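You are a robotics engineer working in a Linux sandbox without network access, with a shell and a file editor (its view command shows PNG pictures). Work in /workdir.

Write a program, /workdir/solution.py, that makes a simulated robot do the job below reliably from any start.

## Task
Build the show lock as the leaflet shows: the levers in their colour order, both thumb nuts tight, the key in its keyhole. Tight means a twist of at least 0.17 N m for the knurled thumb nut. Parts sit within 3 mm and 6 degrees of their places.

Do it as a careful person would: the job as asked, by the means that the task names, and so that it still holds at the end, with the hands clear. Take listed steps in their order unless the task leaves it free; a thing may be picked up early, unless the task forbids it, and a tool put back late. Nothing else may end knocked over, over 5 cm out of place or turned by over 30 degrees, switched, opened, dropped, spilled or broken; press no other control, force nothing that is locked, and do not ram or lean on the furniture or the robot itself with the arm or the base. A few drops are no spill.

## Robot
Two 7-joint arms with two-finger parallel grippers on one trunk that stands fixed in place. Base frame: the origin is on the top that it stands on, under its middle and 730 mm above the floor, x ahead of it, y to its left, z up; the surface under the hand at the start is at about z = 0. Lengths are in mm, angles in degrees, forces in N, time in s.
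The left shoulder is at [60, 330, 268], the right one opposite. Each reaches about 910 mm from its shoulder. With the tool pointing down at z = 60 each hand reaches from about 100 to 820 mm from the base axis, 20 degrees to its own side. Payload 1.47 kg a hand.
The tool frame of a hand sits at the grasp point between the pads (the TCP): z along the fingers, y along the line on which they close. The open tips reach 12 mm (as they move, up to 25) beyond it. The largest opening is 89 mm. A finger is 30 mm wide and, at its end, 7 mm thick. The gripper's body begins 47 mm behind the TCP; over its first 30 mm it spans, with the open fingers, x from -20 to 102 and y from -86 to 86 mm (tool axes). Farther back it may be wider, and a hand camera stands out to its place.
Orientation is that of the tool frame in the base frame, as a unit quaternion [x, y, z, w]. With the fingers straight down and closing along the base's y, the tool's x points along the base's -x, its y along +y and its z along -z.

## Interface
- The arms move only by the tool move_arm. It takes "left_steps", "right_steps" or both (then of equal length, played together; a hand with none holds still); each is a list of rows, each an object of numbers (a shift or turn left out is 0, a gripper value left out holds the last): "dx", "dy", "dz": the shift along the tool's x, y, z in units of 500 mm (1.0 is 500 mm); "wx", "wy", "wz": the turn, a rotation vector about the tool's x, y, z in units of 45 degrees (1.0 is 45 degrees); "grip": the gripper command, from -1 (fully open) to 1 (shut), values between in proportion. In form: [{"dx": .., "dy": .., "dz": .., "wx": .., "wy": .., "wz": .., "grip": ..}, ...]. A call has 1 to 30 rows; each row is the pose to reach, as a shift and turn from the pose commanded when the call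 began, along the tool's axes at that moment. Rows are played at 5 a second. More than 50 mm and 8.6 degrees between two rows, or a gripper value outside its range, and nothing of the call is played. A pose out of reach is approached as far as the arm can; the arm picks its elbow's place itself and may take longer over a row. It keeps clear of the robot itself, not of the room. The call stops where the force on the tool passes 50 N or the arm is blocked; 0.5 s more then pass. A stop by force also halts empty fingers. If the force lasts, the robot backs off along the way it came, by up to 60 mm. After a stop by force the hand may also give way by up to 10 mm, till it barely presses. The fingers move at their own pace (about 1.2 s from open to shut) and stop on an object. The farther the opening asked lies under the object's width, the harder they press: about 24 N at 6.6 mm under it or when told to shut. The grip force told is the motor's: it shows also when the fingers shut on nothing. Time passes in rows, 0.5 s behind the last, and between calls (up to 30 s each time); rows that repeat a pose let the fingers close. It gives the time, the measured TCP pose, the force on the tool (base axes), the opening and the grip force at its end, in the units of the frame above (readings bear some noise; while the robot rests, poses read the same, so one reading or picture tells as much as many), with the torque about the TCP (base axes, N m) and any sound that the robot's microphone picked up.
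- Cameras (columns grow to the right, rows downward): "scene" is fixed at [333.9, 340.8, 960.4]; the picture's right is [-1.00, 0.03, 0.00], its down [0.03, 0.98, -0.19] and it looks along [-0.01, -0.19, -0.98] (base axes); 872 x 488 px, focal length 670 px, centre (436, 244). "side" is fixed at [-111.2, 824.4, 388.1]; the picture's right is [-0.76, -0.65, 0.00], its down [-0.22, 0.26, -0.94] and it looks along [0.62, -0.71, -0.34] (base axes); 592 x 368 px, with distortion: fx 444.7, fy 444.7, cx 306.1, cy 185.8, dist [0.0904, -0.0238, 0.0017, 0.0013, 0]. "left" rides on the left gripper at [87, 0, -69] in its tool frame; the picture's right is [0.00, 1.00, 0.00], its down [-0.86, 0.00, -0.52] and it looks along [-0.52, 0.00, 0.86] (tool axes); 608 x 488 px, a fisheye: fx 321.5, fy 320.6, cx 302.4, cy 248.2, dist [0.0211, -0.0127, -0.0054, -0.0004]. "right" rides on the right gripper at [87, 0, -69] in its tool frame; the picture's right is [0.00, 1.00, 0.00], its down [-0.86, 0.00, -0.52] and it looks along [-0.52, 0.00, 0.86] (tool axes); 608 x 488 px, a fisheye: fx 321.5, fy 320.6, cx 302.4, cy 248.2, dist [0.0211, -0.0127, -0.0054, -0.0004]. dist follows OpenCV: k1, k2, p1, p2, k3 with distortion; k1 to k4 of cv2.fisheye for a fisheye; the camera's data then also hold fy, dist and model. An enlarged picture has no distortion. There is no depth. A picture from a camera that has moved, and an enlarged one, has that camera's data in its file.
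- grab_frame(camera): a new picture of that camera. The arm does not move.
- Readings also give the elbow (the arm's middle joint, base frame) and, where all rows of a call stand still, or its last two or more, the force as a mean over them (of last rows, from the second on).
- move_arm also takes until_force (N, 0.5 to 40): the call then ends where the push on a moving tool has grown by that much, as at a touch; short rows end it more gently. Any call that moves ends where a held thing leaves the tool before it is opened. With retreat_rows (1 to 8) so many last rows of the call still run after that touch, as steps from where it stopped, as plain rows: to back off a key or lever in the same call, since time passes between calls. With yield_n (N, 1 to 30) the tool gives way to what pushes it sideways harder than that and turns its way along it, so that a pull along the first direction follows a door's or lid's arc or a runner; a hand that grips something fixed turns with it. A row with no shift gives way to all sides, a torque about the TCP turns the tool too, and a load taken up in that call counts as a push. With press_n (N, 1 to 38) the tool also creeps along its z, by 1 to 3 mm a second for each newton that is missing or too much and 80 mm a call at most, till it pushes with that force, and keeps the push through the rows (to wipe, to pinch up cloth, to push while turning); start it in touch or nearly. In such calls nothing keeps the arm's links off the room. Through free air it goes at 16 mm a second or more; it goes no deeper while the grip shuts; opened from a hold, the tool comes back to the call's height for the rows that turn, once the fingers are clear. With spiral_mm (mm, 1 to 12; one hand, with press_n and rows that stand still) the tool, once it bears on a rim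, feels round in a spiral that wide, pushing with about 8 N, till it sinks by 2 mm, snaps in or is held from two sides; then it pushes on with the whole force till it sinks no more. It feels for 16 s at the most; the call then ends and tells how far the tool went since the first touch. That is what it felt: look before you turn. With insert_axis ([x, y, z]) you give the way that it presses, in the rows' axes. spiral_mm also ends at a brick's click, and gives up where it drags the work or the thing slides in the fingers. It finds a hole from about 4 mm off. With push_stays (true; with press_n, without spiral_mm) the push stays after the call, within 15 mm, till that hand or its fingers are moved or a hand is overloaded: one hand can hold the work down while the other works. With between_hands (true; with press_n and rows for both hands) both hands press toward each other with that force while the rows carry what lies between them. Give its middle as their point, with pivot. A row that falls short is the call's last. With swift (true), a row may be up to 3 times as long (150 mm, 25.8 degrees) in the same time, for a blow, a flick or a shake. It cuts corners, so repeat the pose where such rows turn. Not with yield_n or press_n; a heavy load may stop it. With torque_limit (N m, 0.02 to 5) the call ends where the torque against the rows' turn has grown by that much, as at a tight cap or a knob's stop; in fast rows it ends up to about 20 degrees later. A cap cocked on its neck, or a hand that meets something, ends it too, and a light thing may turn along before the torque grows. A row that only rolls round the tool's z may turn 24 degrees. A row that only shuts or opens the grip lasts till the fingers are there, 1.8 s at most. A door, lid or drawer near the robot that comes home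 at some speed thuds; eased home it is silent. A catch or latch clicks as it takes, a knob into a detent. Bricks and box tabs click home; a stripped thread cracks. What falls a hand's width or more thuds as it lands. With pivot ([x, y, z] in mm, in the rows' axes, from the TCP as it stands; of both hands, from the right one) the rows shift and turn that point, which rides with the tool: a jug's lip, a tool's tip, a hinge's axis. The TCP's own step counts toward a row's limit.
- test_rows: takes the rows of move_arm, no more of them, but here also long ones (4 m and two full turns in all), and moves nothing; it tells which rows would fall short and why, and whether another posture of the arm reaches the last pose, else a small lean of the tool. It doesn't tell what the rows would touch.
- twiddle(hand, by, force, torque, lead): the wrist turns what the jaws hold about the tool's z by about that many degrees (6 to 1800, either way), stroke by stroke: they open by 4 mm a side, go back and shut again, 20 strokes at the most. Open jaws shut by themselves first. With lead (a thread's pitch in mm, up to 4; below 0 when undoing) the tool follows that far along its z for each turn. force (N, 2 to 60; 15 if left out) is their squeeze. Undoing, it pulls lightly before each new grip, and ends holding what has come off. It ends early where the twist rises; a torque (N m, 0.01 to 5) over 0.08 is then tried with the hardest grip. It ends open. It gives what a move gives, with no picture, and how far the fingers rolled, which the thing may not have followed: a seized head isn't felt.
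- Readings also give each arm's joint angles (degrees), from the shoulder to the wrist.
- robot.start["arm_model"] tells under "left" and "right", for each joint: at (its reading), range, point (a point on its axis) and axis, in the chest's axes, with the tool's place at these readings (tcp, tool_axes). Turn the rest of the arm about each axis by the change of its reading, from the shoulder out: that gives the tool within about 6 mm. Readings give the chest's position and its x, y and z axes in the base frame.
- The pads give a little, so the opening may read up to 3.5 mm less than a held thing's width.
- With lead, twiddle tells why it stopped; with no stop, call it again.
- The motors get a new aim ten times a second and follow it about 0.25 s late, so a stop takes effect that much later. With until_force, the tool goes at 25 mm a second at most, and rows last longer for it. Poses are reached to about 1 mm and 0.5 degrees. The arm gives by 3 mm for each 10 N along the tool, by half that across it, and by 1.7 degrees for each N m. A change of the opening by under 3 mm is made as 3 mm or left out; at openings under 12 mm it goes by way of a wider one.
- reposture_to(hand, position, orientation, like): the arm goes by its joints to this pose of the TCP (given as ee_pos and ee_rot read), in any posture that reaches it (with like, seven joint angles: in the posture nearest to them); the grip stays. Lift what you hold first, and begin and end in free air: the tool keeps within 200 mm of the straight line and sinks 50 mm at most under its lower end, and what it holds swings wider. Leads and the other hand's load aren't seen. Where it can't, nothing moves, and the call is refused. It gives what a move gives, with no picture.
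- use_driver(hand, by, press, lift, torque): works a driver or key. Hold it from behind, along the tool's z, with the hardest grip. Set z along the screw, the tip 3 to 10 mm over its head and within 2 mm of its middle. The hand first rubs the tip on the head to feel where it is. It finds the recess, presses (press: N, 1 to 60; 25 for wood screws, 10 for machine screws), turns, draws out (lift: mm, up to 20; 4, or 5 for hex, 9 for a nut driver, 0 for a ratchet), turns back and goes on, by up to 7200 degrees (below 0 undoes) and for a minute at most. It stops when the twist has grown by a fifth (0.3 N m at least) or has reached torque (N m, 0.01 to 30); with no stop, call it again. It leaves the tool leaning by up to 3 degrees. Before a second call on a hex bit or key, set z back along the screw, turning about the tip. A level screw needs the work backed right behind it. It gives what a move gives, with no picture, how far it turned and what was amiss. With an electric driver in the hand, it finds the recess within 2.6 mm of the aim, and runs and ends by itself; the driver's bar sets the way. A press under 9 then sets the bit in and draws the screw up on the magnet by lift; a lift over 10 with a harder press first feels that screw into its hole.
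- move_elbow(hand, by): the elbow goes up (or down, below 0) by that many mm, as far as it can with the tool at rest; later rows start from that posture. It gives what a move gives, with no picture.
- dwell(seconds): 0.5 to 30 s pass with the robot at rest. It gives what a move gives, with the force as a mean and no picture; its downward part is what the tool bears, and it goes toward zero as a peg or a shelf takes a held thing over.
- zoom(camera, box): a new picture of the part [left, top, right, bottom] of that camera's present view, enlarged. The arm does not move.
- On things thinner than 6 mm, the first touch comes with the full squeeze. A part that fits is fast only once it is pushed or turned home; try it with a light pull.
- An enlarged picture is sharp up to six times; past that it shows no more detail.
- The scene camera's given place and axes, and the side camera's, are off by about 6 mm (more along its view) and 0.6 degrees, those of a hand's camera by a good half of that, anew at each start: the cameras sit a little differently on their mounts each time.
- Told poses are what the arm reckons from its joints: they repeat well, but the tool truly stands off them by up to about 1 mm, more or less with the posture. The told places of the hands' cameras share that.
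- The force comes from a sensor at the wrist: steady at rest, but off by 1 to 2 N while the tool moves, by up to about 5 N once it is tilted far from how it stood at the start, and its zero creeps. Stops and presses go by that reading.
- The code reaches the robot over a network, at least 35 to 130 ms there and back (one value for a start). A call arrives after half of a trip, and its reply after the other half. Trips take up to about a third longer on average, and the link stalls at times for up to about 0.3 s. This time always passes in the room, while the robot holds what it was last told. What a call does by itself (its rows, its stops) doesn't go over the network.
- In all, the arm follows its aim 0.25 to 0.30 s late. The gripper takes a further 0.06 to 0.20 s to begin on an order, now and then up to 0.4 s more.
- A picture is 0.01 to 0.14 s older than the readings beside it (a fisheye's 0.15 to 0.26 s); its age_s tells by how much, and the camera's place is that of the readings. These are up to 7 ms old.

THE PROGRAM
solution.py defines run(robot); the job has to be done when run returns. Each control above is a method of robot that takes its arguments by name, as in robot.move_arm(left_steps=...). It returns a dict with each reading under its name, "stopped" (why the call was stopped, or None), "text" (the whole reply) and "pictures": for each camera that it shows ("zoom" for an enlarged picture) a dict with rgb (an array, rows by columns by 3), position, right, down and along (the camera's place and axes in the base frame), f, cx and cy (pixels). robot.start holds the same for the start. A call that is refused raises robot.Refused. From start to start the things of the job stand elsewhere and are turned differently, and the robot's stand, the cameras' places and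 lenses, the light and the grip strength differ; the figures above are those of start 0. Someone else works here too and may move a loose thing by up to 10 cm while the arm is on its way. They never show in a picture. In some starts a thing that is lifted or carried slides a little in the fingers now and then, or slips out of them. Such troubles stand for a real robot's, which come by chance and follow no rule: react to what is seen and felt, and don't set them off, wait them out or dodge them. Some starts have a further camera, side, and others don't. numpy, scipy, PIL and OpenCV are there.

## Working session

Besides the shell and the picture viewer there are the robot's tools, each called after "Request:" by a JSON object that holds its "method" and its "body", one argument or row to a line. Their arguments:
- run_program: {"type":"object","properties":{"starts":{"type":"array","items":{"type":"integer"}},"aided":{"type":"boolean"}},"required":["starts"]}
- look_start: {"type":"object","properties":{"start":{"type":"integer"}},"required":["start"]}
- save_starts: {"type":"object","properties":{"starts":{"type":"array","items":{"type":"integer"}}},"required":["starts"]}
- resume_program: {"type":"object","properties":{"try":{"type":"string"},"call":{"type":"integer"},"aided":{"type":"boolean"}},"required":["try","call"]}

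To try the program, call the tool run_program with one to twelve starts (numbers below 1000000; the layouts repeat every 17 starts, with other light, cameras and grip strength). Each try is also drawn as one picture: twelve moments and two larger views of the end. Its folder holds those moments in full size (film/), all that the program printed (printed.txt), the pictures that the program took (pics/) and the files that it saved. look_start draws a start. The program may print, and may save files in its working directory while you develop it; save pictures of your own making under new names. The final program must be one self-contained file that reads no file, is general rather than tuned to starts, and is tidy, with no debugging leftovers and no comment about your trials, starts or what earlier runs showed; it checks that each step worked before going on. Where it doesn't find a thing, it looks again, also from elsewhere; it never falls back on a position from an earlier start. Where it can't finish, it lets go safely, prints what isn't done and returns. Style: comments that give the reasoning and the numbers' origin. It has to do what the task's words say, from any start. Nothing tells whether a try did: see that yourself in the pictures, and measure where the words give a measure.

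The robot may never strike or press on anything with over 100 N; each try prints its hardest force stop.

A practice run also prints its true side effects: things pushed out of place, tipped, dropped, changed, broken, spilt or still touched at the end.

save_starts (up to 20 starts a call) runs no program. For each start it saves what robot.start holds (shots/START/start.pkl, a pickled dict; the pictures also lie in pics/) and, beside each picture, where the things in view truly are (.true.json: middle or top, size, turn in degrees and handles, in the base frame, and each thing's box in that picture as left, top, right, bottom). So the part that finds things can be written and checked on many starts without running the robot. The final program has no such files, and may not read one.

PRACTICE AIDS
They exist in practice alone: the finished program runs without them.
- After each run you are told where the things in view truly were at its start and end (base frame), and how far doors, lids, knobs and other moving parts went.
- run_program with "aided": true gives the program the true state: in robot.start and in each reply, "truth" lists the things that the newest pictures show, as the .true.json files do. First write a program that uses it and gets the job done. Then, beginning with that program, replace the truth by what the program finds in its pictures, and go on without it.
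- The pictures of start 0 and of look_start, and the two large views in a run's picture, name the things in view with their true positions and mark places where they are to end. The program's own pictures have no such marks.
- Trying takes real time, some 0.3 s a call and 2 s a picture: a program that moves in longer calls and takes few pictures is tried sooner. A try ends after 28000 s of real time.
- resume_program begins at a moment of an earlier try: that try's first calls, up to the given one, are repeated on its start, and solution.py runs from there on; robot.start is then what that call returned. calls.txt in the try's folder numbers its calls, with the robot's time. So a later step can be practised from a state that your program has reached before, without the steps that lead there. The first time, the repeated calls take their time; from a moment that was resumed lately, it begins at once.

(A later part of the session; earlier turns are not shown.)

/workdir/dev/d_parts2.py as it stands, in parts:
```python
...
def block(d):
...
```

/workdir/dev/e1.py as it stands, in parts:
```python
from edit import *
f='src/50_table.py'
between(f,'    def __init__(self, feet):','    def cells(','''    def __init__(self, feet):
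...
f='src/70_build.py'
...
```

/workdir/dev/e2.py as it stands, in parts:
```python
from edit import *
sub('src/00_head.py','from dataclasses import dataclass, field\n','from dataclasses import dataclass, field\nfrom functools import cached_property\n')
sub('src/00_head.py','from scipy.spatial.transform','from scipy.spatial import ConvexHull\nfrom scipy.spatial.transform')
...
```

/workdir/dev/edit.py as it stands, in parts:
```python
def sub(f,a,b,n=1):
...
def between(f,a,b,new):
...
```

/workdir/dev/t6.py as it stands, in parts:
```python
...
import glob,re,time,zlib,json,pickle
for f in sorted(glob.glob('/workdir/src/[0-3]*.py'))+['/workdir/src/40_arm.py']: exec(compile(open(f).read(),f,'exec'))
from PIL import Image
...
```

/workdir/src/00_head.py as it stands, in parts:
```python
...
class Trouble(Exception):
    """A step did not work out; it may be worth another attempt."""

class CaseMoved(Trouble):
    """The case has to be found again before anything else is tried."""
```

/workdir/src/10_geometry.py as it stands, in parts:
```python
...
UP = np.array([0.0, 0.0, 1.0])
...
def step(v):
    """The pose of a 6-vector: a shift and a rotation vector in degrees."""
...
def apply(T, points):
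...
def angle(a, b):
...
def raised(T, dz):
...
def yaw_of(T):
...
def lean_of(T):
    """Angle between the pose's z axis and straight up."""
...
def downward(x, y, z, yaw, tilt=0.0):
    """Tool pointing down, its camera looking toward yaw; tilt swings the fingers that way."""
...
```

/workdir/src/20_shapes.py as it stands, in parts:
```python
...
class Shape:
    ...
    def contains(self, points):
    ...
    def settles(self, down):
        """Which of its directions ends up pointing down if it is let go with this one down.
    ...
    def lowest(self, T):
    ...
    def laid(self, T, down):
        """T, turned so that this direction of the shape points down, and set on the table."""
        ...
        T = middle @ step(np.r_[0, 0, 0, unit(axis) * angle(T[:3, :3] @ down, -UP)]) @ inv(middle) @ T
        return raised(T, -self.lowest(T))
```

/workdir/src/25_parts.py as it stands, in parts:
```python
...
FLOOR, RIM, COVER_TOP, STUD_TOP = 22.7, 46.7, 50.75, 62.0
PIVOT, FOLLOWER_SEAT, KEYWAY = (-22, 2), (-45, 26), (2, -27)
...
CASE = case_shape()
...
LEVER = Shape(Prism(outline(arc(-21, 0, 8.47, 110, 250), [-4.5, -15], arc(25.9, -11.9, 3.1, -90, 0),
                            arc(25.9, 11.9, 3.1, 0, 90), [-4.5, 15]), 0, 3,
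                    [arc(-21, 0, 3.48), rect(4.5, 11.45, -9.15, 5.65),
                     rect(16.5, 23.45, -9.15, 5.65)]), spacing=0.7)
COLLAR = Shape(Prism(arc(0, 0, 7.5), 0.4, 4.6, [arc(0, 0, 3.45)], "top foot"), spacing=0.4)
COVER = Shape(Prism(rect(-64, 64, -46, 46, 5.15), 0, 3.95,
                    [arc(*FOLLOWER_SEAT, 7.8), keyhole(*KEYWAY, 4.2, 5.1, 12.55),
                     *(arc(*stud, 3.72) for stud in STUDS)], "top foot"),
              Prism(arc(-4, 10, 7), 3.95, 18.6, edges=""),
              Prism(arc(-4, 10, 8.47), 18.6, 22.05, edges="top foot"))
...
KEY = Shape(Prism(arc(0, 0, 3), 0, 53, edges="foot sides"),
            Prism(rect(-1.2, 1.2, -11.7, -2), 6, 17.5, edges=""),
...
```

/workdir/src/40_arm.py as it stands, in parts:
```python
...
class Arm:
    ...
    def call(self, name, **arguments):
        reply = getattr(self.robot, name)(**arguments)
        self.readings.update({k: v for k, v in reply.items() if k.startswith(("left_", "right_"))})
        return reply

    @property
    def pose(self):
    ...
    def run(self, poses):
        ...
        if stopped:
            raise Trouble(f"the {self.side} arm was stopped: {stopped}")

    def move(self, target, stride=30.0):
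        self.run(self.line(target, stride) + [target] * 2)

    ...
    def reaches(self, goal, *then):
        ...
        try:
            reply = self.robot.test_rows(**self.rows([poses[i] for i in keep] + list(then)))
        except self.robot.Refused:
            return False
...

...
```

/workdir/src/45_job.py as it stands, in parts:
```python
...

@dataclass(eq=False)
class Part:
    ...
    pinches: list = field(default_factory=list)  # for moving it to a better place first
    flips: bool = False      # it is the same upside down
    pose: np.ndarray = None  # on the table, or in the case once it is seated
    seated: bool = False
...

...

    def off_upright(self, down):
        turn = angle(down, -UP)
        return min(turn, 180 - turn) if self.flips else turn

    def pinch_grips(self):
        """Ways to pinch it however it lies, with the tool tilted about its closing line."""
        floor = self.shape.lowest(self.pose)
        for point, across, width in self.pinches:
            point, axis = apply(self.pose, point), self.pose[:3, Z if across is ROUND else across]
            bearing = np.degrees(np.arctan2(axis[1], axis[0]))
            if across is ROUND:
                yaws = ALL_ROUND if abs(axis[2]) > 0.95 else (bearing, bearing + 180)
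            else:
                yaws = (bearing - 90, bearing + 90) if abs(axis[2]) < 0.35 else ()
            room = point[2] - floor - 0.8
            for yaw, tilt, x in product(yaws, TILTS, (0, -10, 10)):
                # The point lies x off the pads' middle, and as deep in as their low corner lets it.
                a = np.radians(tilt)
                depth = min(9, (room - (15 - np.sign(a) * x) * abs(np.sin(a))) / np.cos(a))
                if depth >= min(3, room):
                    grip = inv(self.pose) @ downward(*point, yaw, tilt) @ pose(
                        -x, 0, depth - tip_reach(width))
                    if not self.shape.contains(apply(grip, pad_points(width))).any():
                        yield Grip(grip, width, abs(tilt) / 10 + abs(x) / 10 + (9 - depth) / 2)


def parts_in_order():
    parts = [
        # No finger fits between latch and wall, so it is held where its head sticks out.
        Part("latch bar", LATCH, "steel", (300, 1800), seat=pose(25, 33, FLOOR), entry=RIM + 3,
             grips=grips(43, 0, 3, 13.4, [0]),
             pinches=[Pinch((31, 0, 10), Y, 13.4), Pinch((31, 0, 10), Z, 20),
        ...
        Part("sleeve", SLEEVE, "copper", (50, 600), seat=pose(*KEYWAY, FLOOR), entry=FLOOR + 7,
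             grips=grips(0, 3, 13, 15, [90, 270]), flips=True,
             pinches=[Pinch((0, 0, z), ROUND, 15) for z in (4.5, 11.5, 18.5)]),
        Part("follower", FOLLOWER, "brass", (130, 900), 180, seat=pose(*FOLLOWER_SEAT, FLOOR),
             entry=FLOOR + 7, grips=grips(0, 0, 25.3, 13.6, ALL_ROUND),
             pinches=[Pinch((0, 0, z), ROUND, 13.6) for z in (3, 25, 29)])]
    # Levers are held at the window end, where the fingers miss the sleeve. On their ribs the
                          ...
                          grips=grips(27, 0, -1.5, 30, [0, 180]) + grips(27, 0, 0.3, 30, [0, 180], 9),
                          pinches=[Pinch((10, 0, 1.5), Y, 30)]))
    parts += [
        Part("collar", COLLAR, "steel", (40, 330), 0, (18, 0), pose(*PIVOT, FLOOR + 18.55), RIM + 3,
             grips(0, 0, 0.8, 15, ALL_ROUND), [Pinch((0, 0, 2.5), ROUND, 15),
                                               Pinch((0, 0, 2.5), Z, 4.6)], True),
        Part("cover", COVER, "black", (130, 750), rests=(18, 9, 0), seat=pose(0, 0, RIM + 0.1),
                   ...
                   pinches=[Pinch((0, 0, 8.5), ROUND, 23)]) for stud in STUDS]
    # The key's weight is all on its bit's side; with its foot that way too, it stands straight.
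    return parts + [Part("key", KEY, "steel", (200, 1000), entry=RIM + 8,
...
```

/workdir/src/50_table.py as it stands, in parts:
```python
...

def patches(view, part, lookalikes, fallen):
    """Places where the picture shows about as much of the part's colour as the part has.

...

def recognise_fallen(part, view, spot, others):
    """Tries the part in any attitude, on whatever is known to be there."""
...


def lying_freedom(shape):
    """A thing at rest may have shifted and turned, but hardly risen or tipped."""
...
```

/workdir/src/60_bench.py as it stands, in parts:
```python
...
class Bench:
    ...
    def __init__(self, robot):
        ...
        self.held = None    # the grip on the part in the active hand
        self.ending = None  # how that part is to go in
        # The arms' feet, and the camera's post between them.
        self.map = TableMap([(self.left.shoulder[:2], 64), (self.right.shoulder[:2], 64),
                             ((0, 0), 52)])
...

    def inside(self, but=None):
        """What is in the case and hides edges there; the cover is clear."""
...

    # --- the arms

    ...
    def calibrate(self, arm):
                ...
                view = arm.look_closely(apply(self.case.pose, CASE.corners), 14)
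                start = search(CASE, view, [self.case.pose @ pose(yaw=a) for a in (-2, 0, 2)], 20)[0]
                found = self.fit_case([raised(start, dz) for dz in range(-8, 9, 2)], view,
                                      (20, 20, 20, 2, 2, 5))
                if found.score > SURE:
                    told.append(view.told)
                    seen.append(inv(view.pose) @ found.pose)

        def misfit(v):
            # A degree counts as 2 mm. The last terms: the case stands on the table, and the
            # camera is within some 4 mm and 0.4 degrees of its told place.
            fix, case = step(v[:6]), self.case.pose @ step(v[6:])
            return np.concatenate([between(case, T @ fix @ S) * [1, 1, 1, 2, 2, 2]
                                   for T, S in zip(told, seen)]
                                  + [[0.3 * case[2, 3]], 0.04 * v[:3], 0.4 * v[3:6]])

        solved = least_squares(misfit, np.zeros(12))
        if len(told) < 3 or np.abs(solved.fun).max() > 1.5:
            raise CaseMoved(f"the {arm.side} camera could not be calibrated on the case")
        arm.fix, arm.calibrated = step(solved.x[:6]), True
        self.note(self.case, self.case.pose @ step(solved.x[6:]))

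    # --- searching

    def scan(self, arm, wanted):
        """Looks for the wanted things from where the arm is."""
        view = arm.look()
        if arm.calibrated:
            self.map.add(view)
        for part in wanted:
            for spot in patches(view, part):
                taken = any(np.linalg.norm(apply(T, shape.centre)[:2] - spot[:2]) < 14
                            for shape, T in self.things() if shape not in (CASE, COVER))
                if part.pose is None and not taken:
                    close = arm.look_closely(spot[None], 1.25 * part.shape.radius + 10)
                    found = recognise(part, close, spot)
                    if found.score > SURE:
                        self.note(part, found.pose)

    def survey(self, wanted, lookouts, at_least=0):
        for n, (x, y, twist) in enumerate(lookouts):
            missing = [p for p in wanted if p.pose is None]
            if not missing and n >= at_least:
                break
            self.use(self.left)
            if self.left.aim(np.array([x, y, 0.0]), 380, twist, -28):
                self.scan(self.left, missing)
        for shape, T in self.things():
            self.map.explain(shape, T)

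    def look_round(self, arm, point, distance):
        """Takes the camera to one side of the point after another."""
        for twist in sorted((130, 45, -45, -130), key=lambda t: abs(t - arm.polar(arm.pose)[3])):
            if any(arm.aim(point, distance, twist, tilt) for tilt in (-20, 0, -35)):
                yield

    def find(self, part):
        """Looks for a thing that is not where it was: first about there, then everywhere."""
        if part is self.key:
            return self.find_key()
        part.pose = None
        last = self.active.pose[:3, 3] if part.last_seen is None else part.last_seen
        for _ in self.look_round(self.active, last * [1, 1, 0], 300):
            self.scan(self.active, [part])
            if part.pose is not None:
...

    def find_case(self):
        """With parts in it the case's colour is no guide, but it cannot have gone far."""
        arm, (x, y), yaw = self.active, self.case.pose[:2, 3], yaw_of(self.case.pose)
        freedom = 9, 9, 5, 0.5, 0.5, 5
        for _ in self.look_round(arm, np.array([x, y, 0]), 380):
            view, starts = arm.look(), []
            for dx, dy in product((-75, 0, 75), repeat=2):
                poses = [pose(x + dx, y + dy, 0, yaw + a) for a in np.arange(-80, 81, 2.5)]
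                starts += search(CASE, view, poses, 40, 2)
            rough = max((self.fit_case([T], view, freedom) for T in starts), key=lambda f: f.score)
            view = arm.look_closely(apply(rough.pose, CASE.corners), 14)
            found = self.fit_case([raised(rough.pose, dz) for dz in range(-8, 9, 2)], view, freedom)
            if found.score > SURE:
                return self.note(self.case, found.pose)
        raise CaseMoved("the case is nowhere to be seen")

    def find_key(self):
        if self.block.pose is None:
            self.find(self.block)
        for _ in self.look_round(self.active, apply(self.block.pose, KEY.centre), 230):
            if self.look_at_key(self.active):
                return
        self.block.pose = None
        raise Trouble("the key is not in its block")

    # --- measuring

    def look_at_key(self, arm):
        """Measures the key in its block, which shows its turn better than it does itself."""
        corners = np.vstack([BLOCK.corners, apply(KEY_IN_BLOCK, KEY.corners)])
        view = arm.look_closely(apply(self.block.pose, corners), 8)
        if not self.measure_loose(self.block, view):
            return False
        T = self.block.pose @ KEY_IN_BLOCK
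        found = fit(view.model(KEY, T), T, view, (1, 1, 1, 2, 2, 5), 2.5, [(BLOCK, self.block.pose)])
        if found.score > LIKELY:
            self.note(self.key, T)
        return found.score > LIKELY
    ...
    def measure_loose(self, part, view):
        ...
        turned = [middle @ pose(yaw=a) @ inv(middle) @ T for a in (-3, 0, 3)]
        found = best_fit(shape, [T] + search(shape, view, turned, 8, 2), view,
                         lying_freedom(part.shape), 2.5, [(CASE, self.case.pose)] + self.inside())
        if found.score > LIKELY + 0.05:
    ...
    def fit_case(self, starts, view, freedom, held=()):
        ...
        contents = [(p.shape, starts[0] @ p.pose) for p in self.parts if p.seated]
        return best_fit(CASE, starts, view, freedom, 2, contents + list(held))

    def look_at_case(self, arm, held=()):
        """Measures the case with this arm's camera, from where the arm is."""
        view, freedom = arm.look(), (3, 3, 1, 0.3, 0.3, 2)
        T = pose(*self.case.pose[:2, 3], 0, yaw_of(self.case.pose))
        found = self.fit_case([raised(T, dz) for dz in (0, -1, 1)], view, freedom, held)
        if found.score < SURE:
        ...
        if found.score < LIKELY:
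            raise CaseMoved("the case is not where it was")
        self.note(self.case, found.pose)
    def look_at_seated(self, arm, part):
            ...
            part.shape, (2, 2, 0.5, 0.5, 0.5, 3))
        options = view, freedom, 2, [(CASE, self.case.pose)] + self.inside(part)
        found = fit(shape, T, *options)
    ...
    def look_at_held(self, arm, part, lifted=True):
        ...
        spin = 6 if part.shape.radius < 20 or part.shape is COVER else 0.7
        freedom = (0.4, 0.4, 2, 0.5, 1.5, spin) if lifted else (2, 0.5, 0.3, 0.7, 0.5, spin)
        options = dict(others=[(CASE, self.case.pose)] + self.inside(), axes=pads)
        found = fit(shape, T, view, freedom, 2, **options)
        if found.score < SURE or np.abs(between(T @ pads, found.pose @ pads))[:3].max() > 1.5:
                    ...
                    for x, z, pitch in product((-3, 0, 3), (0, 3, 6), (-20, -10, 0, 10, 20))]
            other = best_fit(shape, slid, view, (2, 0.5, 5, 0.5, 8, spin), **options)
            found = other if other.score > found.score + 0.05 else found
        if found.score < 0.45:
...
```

View /tmp/k.png

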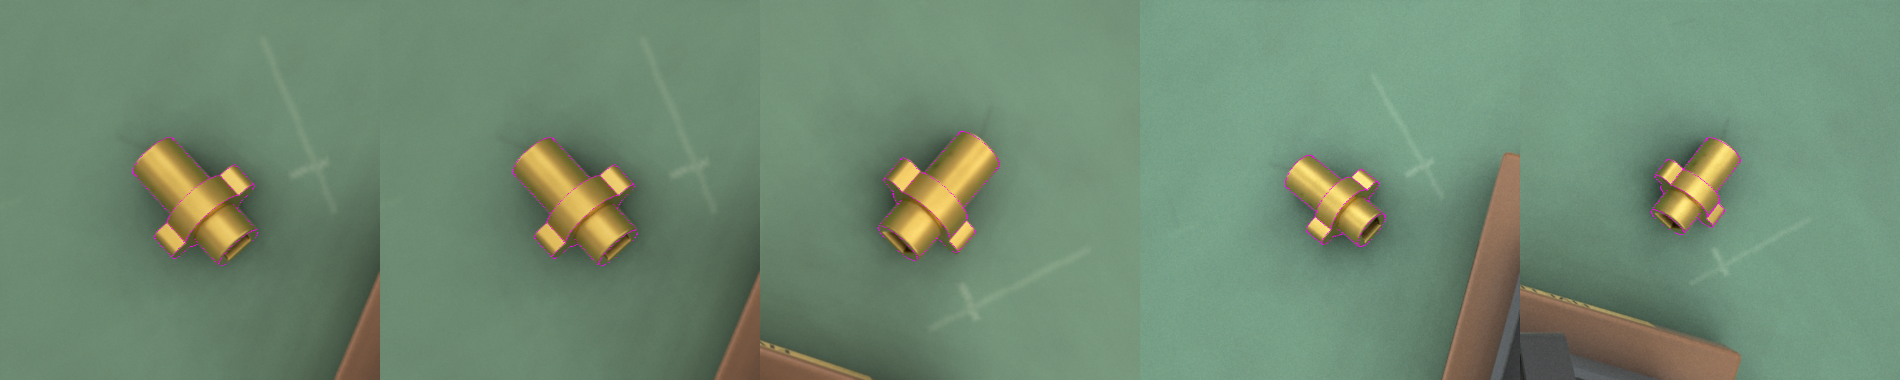

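```bash
cd /workdir/dev && python3 - <<'E'
from edit import *
B='src/60_bench.py'
sub(B,'''        self.ending = None  # how that part is to go in
''','''        self.ending = None  # how that part is to go in
        self.case_lost = False
''')
between(B,'    def inside(self','    # --- the arms','''    def hiders(self, but=None):
        """Those that hide what is behind them; the cover is clear."""
        return [(shape, T) for shape, T in self.things(but) if shape is not COVER]

    def ribs_and_things(self, but):
        return self.things(but) + [(RIB, T) for T in self.ribs.values()]

    def note(self, part, T):
        if part.flips and T[2, 2] < -0.5:
            T = T @ pose(z=2 * part.shape.centre[2], pitch=180)
        part.pose, part.last_seen = T, apply(T, part.shape.centre)
        if part.shape is LEVER and abs(T[2, 3] - 18) < 1 and lean_of(T) < 2:
            self.ribs[part] = raised(T, -T[2, 3])

''')
between(B,'                start = search(CASE, view, [self.case.pose @ pose(yaw=a)','    # --- searching','''                start = search(CASE, view, [self.case.pose @ pose(yaw=a) for a in (-2, 0, 2)], 20)[0]
                found = self.fit_case(view.nearer_and_farther(CASE, start, range(-14, 15, 2)), view,
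                                      (20, 20, 20, 2, 2, 5))
                if found.score > SURE:
                    told.append(view.told)
                    seen.append(inv(view.pose) @ found.pose)

        def misfit(v):
            # A degree counts as 2 mm. The last terms: the case stands on the table, and the
            # camera is within some 4 mm and 0.4 degrees of its told place.
            fix, case = step(v[:6]), self.case.pose @ step(v[6:])
            return np.concatenate([between(case, T @ fix @ S) * [1, 1, 1, 2, 2, 2]
                                   for T, S in zip(told, seen)]
                                  + [[0.3 * case[2, 3]], 0.04 * v[:3], 0.4 * v[3:6]])

        while len(told) >= 3:
            solved = least_squares(misfit, np.zeros(12))
            errors = np.abs(solved.fun[:6 * len(told)])
            if errors.max() < 1.2:
                arm.fix, arm.calibrated = step(solved.x[:6]), True
                return self.note(self.case, self.case.pose @ step(solved.x[6:]))
            del told[errors.argmax() // 6], seen[errors.argmax() // 6]
        raise self.lose_case(f"the {arm.side} camera could not be calibrated on the case")

''')
between(B,'    def scan(self','    def find_case','''    def scan(self, arm, wanted):
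        """Looks for the wanted things, upright, from where the arm is."""
        view = arm.look()
        if arm.calibrated:
            self.map.add(view)
        for part in wanted:
            for spot in patches(view, part):
                taken = any(np.linalg.norm(apply(T, shape.centre)[:2] - spot[:2]) < 14
                            for shape, T in self.things() if shape not in (CASE, COVER))
                if part.pose is None and not taken:
                    close = arm.look_closely(spot[None], 1.25 * part.shape.radius + 10)
                    found = recognise(part, close, spot)
                    if found.score > SURE:
                        self.note(part, found.pose)

    def tour(self, lookouts):
        """Takes the left camera over one spot after another."""
        for x, y, twist in lookouts:
            self.use(self.left)
            if self.left.aim(np.array([x, y, 0.0]), 380, twist, -28):
                yield

    def look_round(self, point, distance, tilts=(-20, 0, -35)):
        """Takes the camera to one side of the point after another."""
        arm = self.active
        for twist in sorted((130, 45, -45, -130), key=lambda t: abs(t - arm.polar(arm.pose)[3])):
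            if any(arm.aim(point, distance, twist, tilt) for tilt in tilts):
                yield

    def survey(self, wanted, at_least):
        for n, _ in enumerate(self.tour(LOOKOUTS), 1):
            self.scan(self.left, [p for p in wanted if p.pose is None])
            if n >= at_least and all(p.pose is not None for p in wanted):
                break
        for shape, T in self.things():
            self.map.explain(shape, T)

    def find(self, part):
        """Looks for a thing that is not where it was: first about there, then everywhere."""
        if part is self.key and part.last_seen is None:
            return self.find_key()
        last = np.r_[LOOKOUTS[0][:2], 0] if part.last_seen is None else part.last_seen * [1, 1, 0]
        lookouts = sorted(LOOKOUTS, key=lambda spot: np.linalg.norm(spot[:2] - last[:2]))
        part.pose = None
        for n, _ in enumerate(chain(self.look_round(last, 300), self.tour(lookouts))):
            if self.hunt(part, last, thorough=n > 0):
                return
        raise Trouble(f"the {part.name} is nowhere to be seen")

    def hunt(self, part, last, thorough):
        """Looks for a part that may have fallen, from where the arm is."""
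        arm, known, guesses = self.active, self.ribs_and_things(part), []
        lookalikes = [(p.shape, self.where(p)) for p in self.parts
                      if p.colour == part.colour and p.pose is not None]
        spots = patches(arm.look(), part, lookalikes, fallen=True)
        spots = sorted(spots, key=lambda spot: np.linalg.norm(spot - last))[:3]
        if part.shape is COVER:
            # Over the case, its black knob does not stand out.
            spots.append(raised(self.case.pose, RIM)[:3, 3])
        for spot in spots:
            view = arm.look_closely(spot[None], 1.6 * part.shape.radius + 14)
            found = recognise_fallen(part, view, spot, known, level=True)
            if found.score < SURE + 0.1 and thorough and np.linalg.norm(spot - last) < 200:
                found = max(found, recognise_fallen(part, view, spot, known, level=False),
                            key=lambda f: f.score)
            if found.score > LIKELY:
                guesses.append((found, view))
            if found.score > SURE + 0.1:
                break
        return any(self.confirm(part, found.pose, view)
                   for found, view in sorted(guesses, key=lambda guess: -guess[0].score))

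    def confirm(self, part, T, first):
        """One picture tells the ray on which a part lies, a second from aside how far along."""
        arm, shape, centre = self.active, part.shape, apply(T, part.shape.centre)
        starts = first.nearer_and_farther(shape, T, range(-24, 25, 3))
        for _ in self.look_round(centre, 200, (-5, -20)):
            if angle(apply(arm.pose @ arm.mount, [0, 0, 0]) - centre, first.eye - centre) > 20:
                second = arm.look_closely(np.vstack([apply(U, shape.corners) for U in starts]), 5)
                T, score = best_fit(shape.whole, starts, [first, second], [9] * 6, 2.5,
                                    self.hiders(part))
                if score > SURE:
                    self.note(part, shape.settled(T))
                    return True
        return False

    def lose_case(self, why):
        self.case_lost = True
        return Trouble(why)

''')
between(B,'    def find_case','    # --- measuring','''    def find_case(self):
        """With parts in it the case's colour is no guide, but it cannot have gone far."""
        arm, (x, y), yaw = self.active, self.case.pose[:2, 3], yaw_of(self.case.pose)
        freedom = 9, 9, 5, 0.5, 0.5, 5
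        for _ in self.look_round(np.array([x, y, 0]), 380):
            view, starts = arm.look(), []
            for dx, dy in product((-75, 0, 75), repeat=2):
                poses = [pose(x + dx, y + dy, 0, yaw + a) for a in np.arange(-80, 81, 2.5)]
                starts += search(CASE, view, poses, 40, 2)
            rough = max((self.fit_case([T], view, freedom) for T in starts), key=lambda f: f.score)
            view = arm.look_closely(apply(rough.pose, CASE.corners), 14)
            found = self.fit_case(view.nearer_and_farther(CASE, rough.pose, range(-8, 9, 2)), view,
                                  freedom)
            if found.score > SURE:
                self.case_lost = False
                return self.note(self.case, found.pose)
        raise Trouble("the case is nowhere to be seen")

    def find_key(self):
        if self.block.pose is None:
            self.find(self.block)
        for _ in self.look_round(apply(self.block.pose, KEY.centre), 230):
            if self.look_at_key(self.active):
                return
        # Either the block has been moved, or the key has; the next search is for that.
        if self.look_at_loose(self.active, self.block):
            self.key.last_seen = self.block.last_seen
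        else:
            self.block.pose = None
        raise Trouble("the key is not where it should be")

''')
sub(B,"found = fit(view.model(KEY, T), T, view, (1, 1, 1, 2, 2, 5), 2.5, [(BLOCK, self.block.pose)])\n        if found.score > LIKELY:\n            self.note(self.key, T)",
 "found = fit(view.model(KEY, T), T, [view], (1, 1, 1, 2, 2, 5), 2.5, self.hiders(self.key))\n        if found.score > LIKELY:\n            self.key.pose = T")
sub(B,"        if part is self.key:\n            return self.look_at_key(arm)","        if part is self.key and part.last_seen is None:\n            return self.look_at_key(arm)")
sub(B,'''        found = best_fit(shape, [T] + search(shape, view, turned, 8, 2), view,
                         lying_freedom(part.shape), 2.5, [(CASE, self.case.pose)] + self.inside())''','''        found = best_fit(shape, [T] + search(shape, view, turned, 8, 2), [view],
                         lying_freedom(part.shape), 2.5, self.hiders(part))''')
sub(B,"return best_fit(CASE, starts, view, freedom, 2,","return best_fit(CASE, starts, [view], freedom, 2,")
sub(B,"view, freedom = arm.look(), (3, 3, 1, 0.3, 0.3, 2)","view, freedom = arm.look(), (3, 3, 0.15, 0.1, 0.1, 2)")
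sub(B,"        found = self.fit_case([raised(T, dz) for dz in (0, -1, 1)], view, freedom, held)","        found = self.fit_case([T], view, freedom, held)")
sub(B,'raise CaseMoved("the case is not where it was")','raise self.lose_case("the case is not where it was")')
sub(B,"options = view, freedom, 2, [(CASE, self.case.pose)] + self.inside(part)","options = [view], freedom, 2, self.hiders(part)")
sub(B,"freedom = (0.4, 0.4, 2, 0.5, 1.5, spin)","freedom = (0.2, 0.4, 2, 0.5, 1.5, spin)")
sub(B,'''        options = dict(others=[(CASE, self.case.pose)] + self.inside(), axes=pads)
        found = fit(shape, T, view, freedom, 2, **options)''','''        options = dict(others=self.hiders(part), axes=pads)
        found = fit(shape, T, [view], freedom, 2, **options)''')
sub(B,"other = best_fit(shape, slid, view, (2, 0.5, 5, 0.5, 8, spin), **options)\n            found = other if other.score > found.score + 0.05 else found","other = best_fit(shape, slid, [view], (1, 0.5, 5, 0.5, 8, spin), **options)\n            found = other if other.score > found.score + 0.08 else found")

T_='src/50_table.py'
sub(T_,"def patches(view, part, lookalikes, fallen):","def patches(view, part, lookalikes=(), fallen=False):")
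between(T_,'def recognise_fallen','def lying_freedom','''def recognise_fallen(part, view, spot, known, level):
    """Tries the part in those attitudes, on whatever is known to be there."""
    shape, ray = part.shape, np.array([view.along(spot, z) for z in range(70, 0, -1)])
    floor = max(ray[other.contains(apply(inv(T), ray)), 2].max(initial=0) for other, T in known)
    poses = []
    for down in attitudes(part, level):
        T = shape.laid(pose(), down)
        centre = apply(T, shape.centre)
        poses += [pose(*view.along(spot, floor + centre[2]), yaw) @ pose(*-centre) @ T
                  for yaw in np.arange(0, 360, 1.5 * yaw_step(shape))]
    starts = search(shape.whole, view, poses, 10 + 0.6 * shape.radius, 12)
    return best_fit(shape.whole, starts, [view], (9, 9, 9, 12, 12, 12), 3,
                    [thing for thing in known if thing[0] is not COVER])


''')
open('/workdir/src/20_shapes.py','a').write('')
sub('src/20_shapes.py','''        return raised(T, -self.lowest(T))
''','''        return raised(T, -self.lowest(T))

    def settled(self, T):
        """A measured pose, rid of small errors if it is one at rest on the table."""
        down, resting = -T[2, :3], self.settles(-T[2, :3])
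        if abs(self.lowest(T)) > 2:
            return T
        return self.laid(T, resting if angle(down, resting) < 60 / self.radius else down)
''')
sub('src/00_head.py','''class CaseMoved(Trouble):
    """The case has to be found again before anything else is tried."""


''','')

A='src/40_arm.py'
sub(A,'''        reply = getattr(self.robot, name)(**arguments)
''','''        try:
            reply = getattr(self.robot, name)(**arguments)
        except self.robot.Refused as refusal:
            raise Trouble(f"{name} was refused: {refusal}") from refusal
''')
sub(A,'''            raise Trouble(f"the {self.side} arm was stopped: {stopped}")
''','''            raise Trouble(f"the {self.side} arm was stopped: {stopped}")
        if np.abs(between(self.pose, poses[-1])).max() > 6:
            raise Trouble(f"the {self.side} arm has fallen short of its goal")
''')
sub(A,'''            reply = self.robot.test_rows(**self.rows([poses[i] for i in keep] + list(then)))
        except self.robot.Refused:''','''            reply = self.call("test_rows", **self.rows([poses[i] for i in keep] + list(then)))
        except Trouble:''')
E
cat > /tmp/new45.py <<'E'
from edit import *
J='src/45_job.py'
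sub(J,'''@dataclass(eq=False)''','''def corner_grips(frame, x, z, depth, width, yaws_and_tilts, penalty):
    """Tilted grips. The fingers' lower edge passes through (x, 0, z) and ends depth beyond it."""
    return [Grip(frame @ downward(x, 0, z, yaw, tilt) @ pose(-15 * np.sign(tilt), 0, depth - tip_reach(width)),
                 width, penalty) for yaw, tilt in yaws_and_tilts]


@dataclass(eq=False)''')
sub(J,'''    flips: bool = False      # it is the same upside down
''','''    turners: list = field(default_factory=list)  # grips for turning it right side up
    flips: bool = False      # it is the same upside down
    snag: float = 6.0        # least height above its place at which it could get stuck
''')
between(J,'    def off_upright','def parts_in_order','''    def off_upright(self, down):
        """How far it would be from lying as it can be put in from; the key may lie flat."""
        turn = angle(down, -UP)
        return abs(turn - 90) if self.shape is KEY else min(turn, 180 - turn) if self.flips else turn

    def pinch_grips(self):
        """Ways to pinch it however it lies, with the tool tilted about its closing line."""
        floor = self.shape.lowest(self.pose)
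        for point, across, width in self.pinches:
            point, axis = apply(self.pose, point), self.pose[:3, Z if across is ROUND else across]
            bearing = np.degrees(np.arctan2(axis[1], axis[0]))
            if across is ROUND:
                yaws = ALL_ROUND if abs(axis[2]) > 0.95 else (bearing, bearing + 180)
            else:
                yaws = (bearing - 90, bearing + 90) if abs(axis[2]) < 0.35 else ()
            room = point[2] - floor - 0.8
            for yaw, tilt, x in product(yaws, TILTS, (0, -10, 10)):
                # The point lies x off the pads' middle, and as deep in as their low corner lets it.
                a = np.radians(tilt)
                deepest = min(9, (room - (15 - np.sign(a) * x) * abs(np.sin(a))) / np.cos(a))
                for depth in np.arange(deepest, min(2.5, room - 0.1), -2):
                    grip = inv(self.pose) @ downward(*point, yaw, tilt) @ pose(
                        -x, 0, depth - tip_reach(width))
                    if not self.shape.contains(apply(grip, pad_points(width))).any():
                        yield Grip(grip, width, abs(tilt) / 10 + abs(x) / 10 + (9 - depth) / 2)
                        break


''')
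sub(J,'''             grips=grips(43, 0, 3, 13.4, [0]),''','''             grips=grips(43, 0, 3, 13.4, [0]) + corner_grips(pose(), 28, 24, 23, 13.4, [(0, 25)], 6),''')
sub(J,'''        # No finger fits between latch and wall, so it is held where its head sticks out.''','''        # No finger fits between latch and wall, so it is held where its head sticks out. Where
        # the robot's own body is in the way there, the hand leans over the case.''')
sub(J,"flips=True,\n","flips=True, snag=4,\n")
sub(J,"grips=grips(0, 0, 25.3, 13.6, ALL_ROUND),\n             pinches=[Pinch((0, 0, z), ROUND, 13.6) for z in (3, 25, 29)])]","grips=grips(0, 0, 25.3, 13.6, ALL_ROUND), snag=3.5,\n             pinches=[Pinch((0, 0, z), ROUND, 13.6) for z in (3, 25, 29)])]")
sub(J,'''                          pinches=[Pinch((10, 0, 1.5), Y, 30)]))''','''                          pinches=[Pinch((10, 0, 1.5), Y, 30)],
                          turners=corner_grips(pose(z=3, roll=180), 23, 0.2, 0, 30,
                                               [(180, 25), (180, -50)], 3)))''')
sub(J,'''        Part("collar", COLLAR, "steel", (40, 330), 0, (18, 0), pose(*PIVOT, FLOOR + 18.55), RIM + 3,
             grips(0, 0, 0.8, 15, ALL_ROUND), [Pinch((0, 0, 2.5), ROUND, 15),
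                                               Pinch((0, 0, 2.5), Z, 4.6)], True),''','''        Part("collar", COLLAR, "steel", (40, 330), 0, (18, 0), seat=pose(*PIVOT, FLOOR + 18.55),
             entry=RIM + 3, grips=grips(0, 0, 0.8, 15, ALL_ROUND), flips=True, snag=3,
             pinches=[Pinch((0, 0, 2.5), ROUND, 15), Pinch((0, 0, 2.5), Z, 4.6)]),''')
between(J,"    # The key's weight",None,'''    # A key that lies flat is taken across its bow, by a hand that leans before and after.
    flat = [grip for side in (90, -90) for grip in corner_grips(
        pose(yaw=side + 90) @ pose(pitch=90), -64.5, -2, 0, 25.8, [(0, -50), (0, 35)], 20)]
    # Its weight is all on its bit's side; with its foot that way too, it stands straight.
    return parts + [Part("key", KEY, "steel", (200, 1000), entry=RIM + 8,
                         seat=pose(KEYWAY[0], KEYWAY[1] - 0.5, FLOOR),
                         grips=grips(0, 0, 57, 4, [90, 270]) + flat,
                         pinches=[Pinch((0, 0, 35), ROUND, 6), Pinch((0, 0, 64.5), Y, 25.8)])]


''')
E
cd /workdir/dev && python3 /tmp/new45.py 2>&1 || (cp /tmp/new45.py ./_n.py && python3 _n.py; rm _n.py)
cat > /tmp/a.py <<'E'
import sys,time; sys.path.insert(0,'/workdir/dev')
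from offline import *
ps=parts_in_order()
for p,gs in ((ps[0],ps[0].grips),(ps[-1],ps[-1].grips),(ps[4],ps[4].turners)):
    for g in gs:
        tip=tip_reach(g.width); print(p.name,'corners',apply(g.pose,[[15,0,tip],[-15,0,tip]]).round(1).tolist(),'z',g.pose[:3,2],'x',g.pose[:3,0],'y',g.pose[:3,1])
E
python3 /tmp/a.py
```

```text
Traceback (most recent call last):
  File "/tmp/new45.py", line 1, in <module>
    from edit import *
ModuleNotFoundError: No module named 'edit'
latch bar corners [[28.0, 0.0, 3.0], [58.0, 0.0, 3.0]] z [ 0.  0. -1.] x [-1.  0. -0.] y [0. 1. 0.]
latch bar corners [[37.7, 0.0, 3.2], [64.9, 0.0, 15.8]] z [ 0.42  0.   -0.91] x [-0.91  0.   -0.42] y [0. 1. 0.]
key corners [[-0.0, -15.0, 57.0], [0.0, 15.0, 57.0]] z [ 0.  0. -1.] x [-0. -1. -0.] y [-1.  0.  0.]
key corners [[0.0, 15.0, 57.0], [-0.0, -15.0, 57.0]] z [-0. -0. -1.] x [ 0.  1. -0.] y [ 1. -0.  0.]
key corners [[-21.0, 0.0, 83.8], [2.0, -0.0, 64.5]] z [ 0.64 -0.    0.77] x [-0.77  0.    0.64] y [-0. -1.  0.]
key corners [[2.0, -0.0, 64.5], [-15.2, 0.0, 39.9]] z [ 0.82 -0.   -0.57] x [ 0.57 -0.    0.82] y [-0. -1.  0.]
key corners [[21.0, 0.0, 83.8], [-2.0, 0.0, 64.5]] z [-0.64  0.    0.77] x [0.77 0.   0.64] y [0. 1. 0.]
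key corners [[-2.0, 0.0, 64.5], [15.2, 0.0, 39.9]] z [-0.82  0.   -0.57] x [-0.57  0.    0.82] y [0. 1. 0.]
red lever corners [[23.0, -0.0, 2.8], [-4.2, -0.0, -9.9]] z [-0.42  0.    0.91] x [0.91 0.   0.42] y [-0.  1. -0.]
red lever corners [[42.3, -0.0, -20.2], [23.0, -0.0, 2.8]] z [0.77 0.   0.64] x [ 0.64 -0.   -0.77] y [-0.  1. -0.]
```

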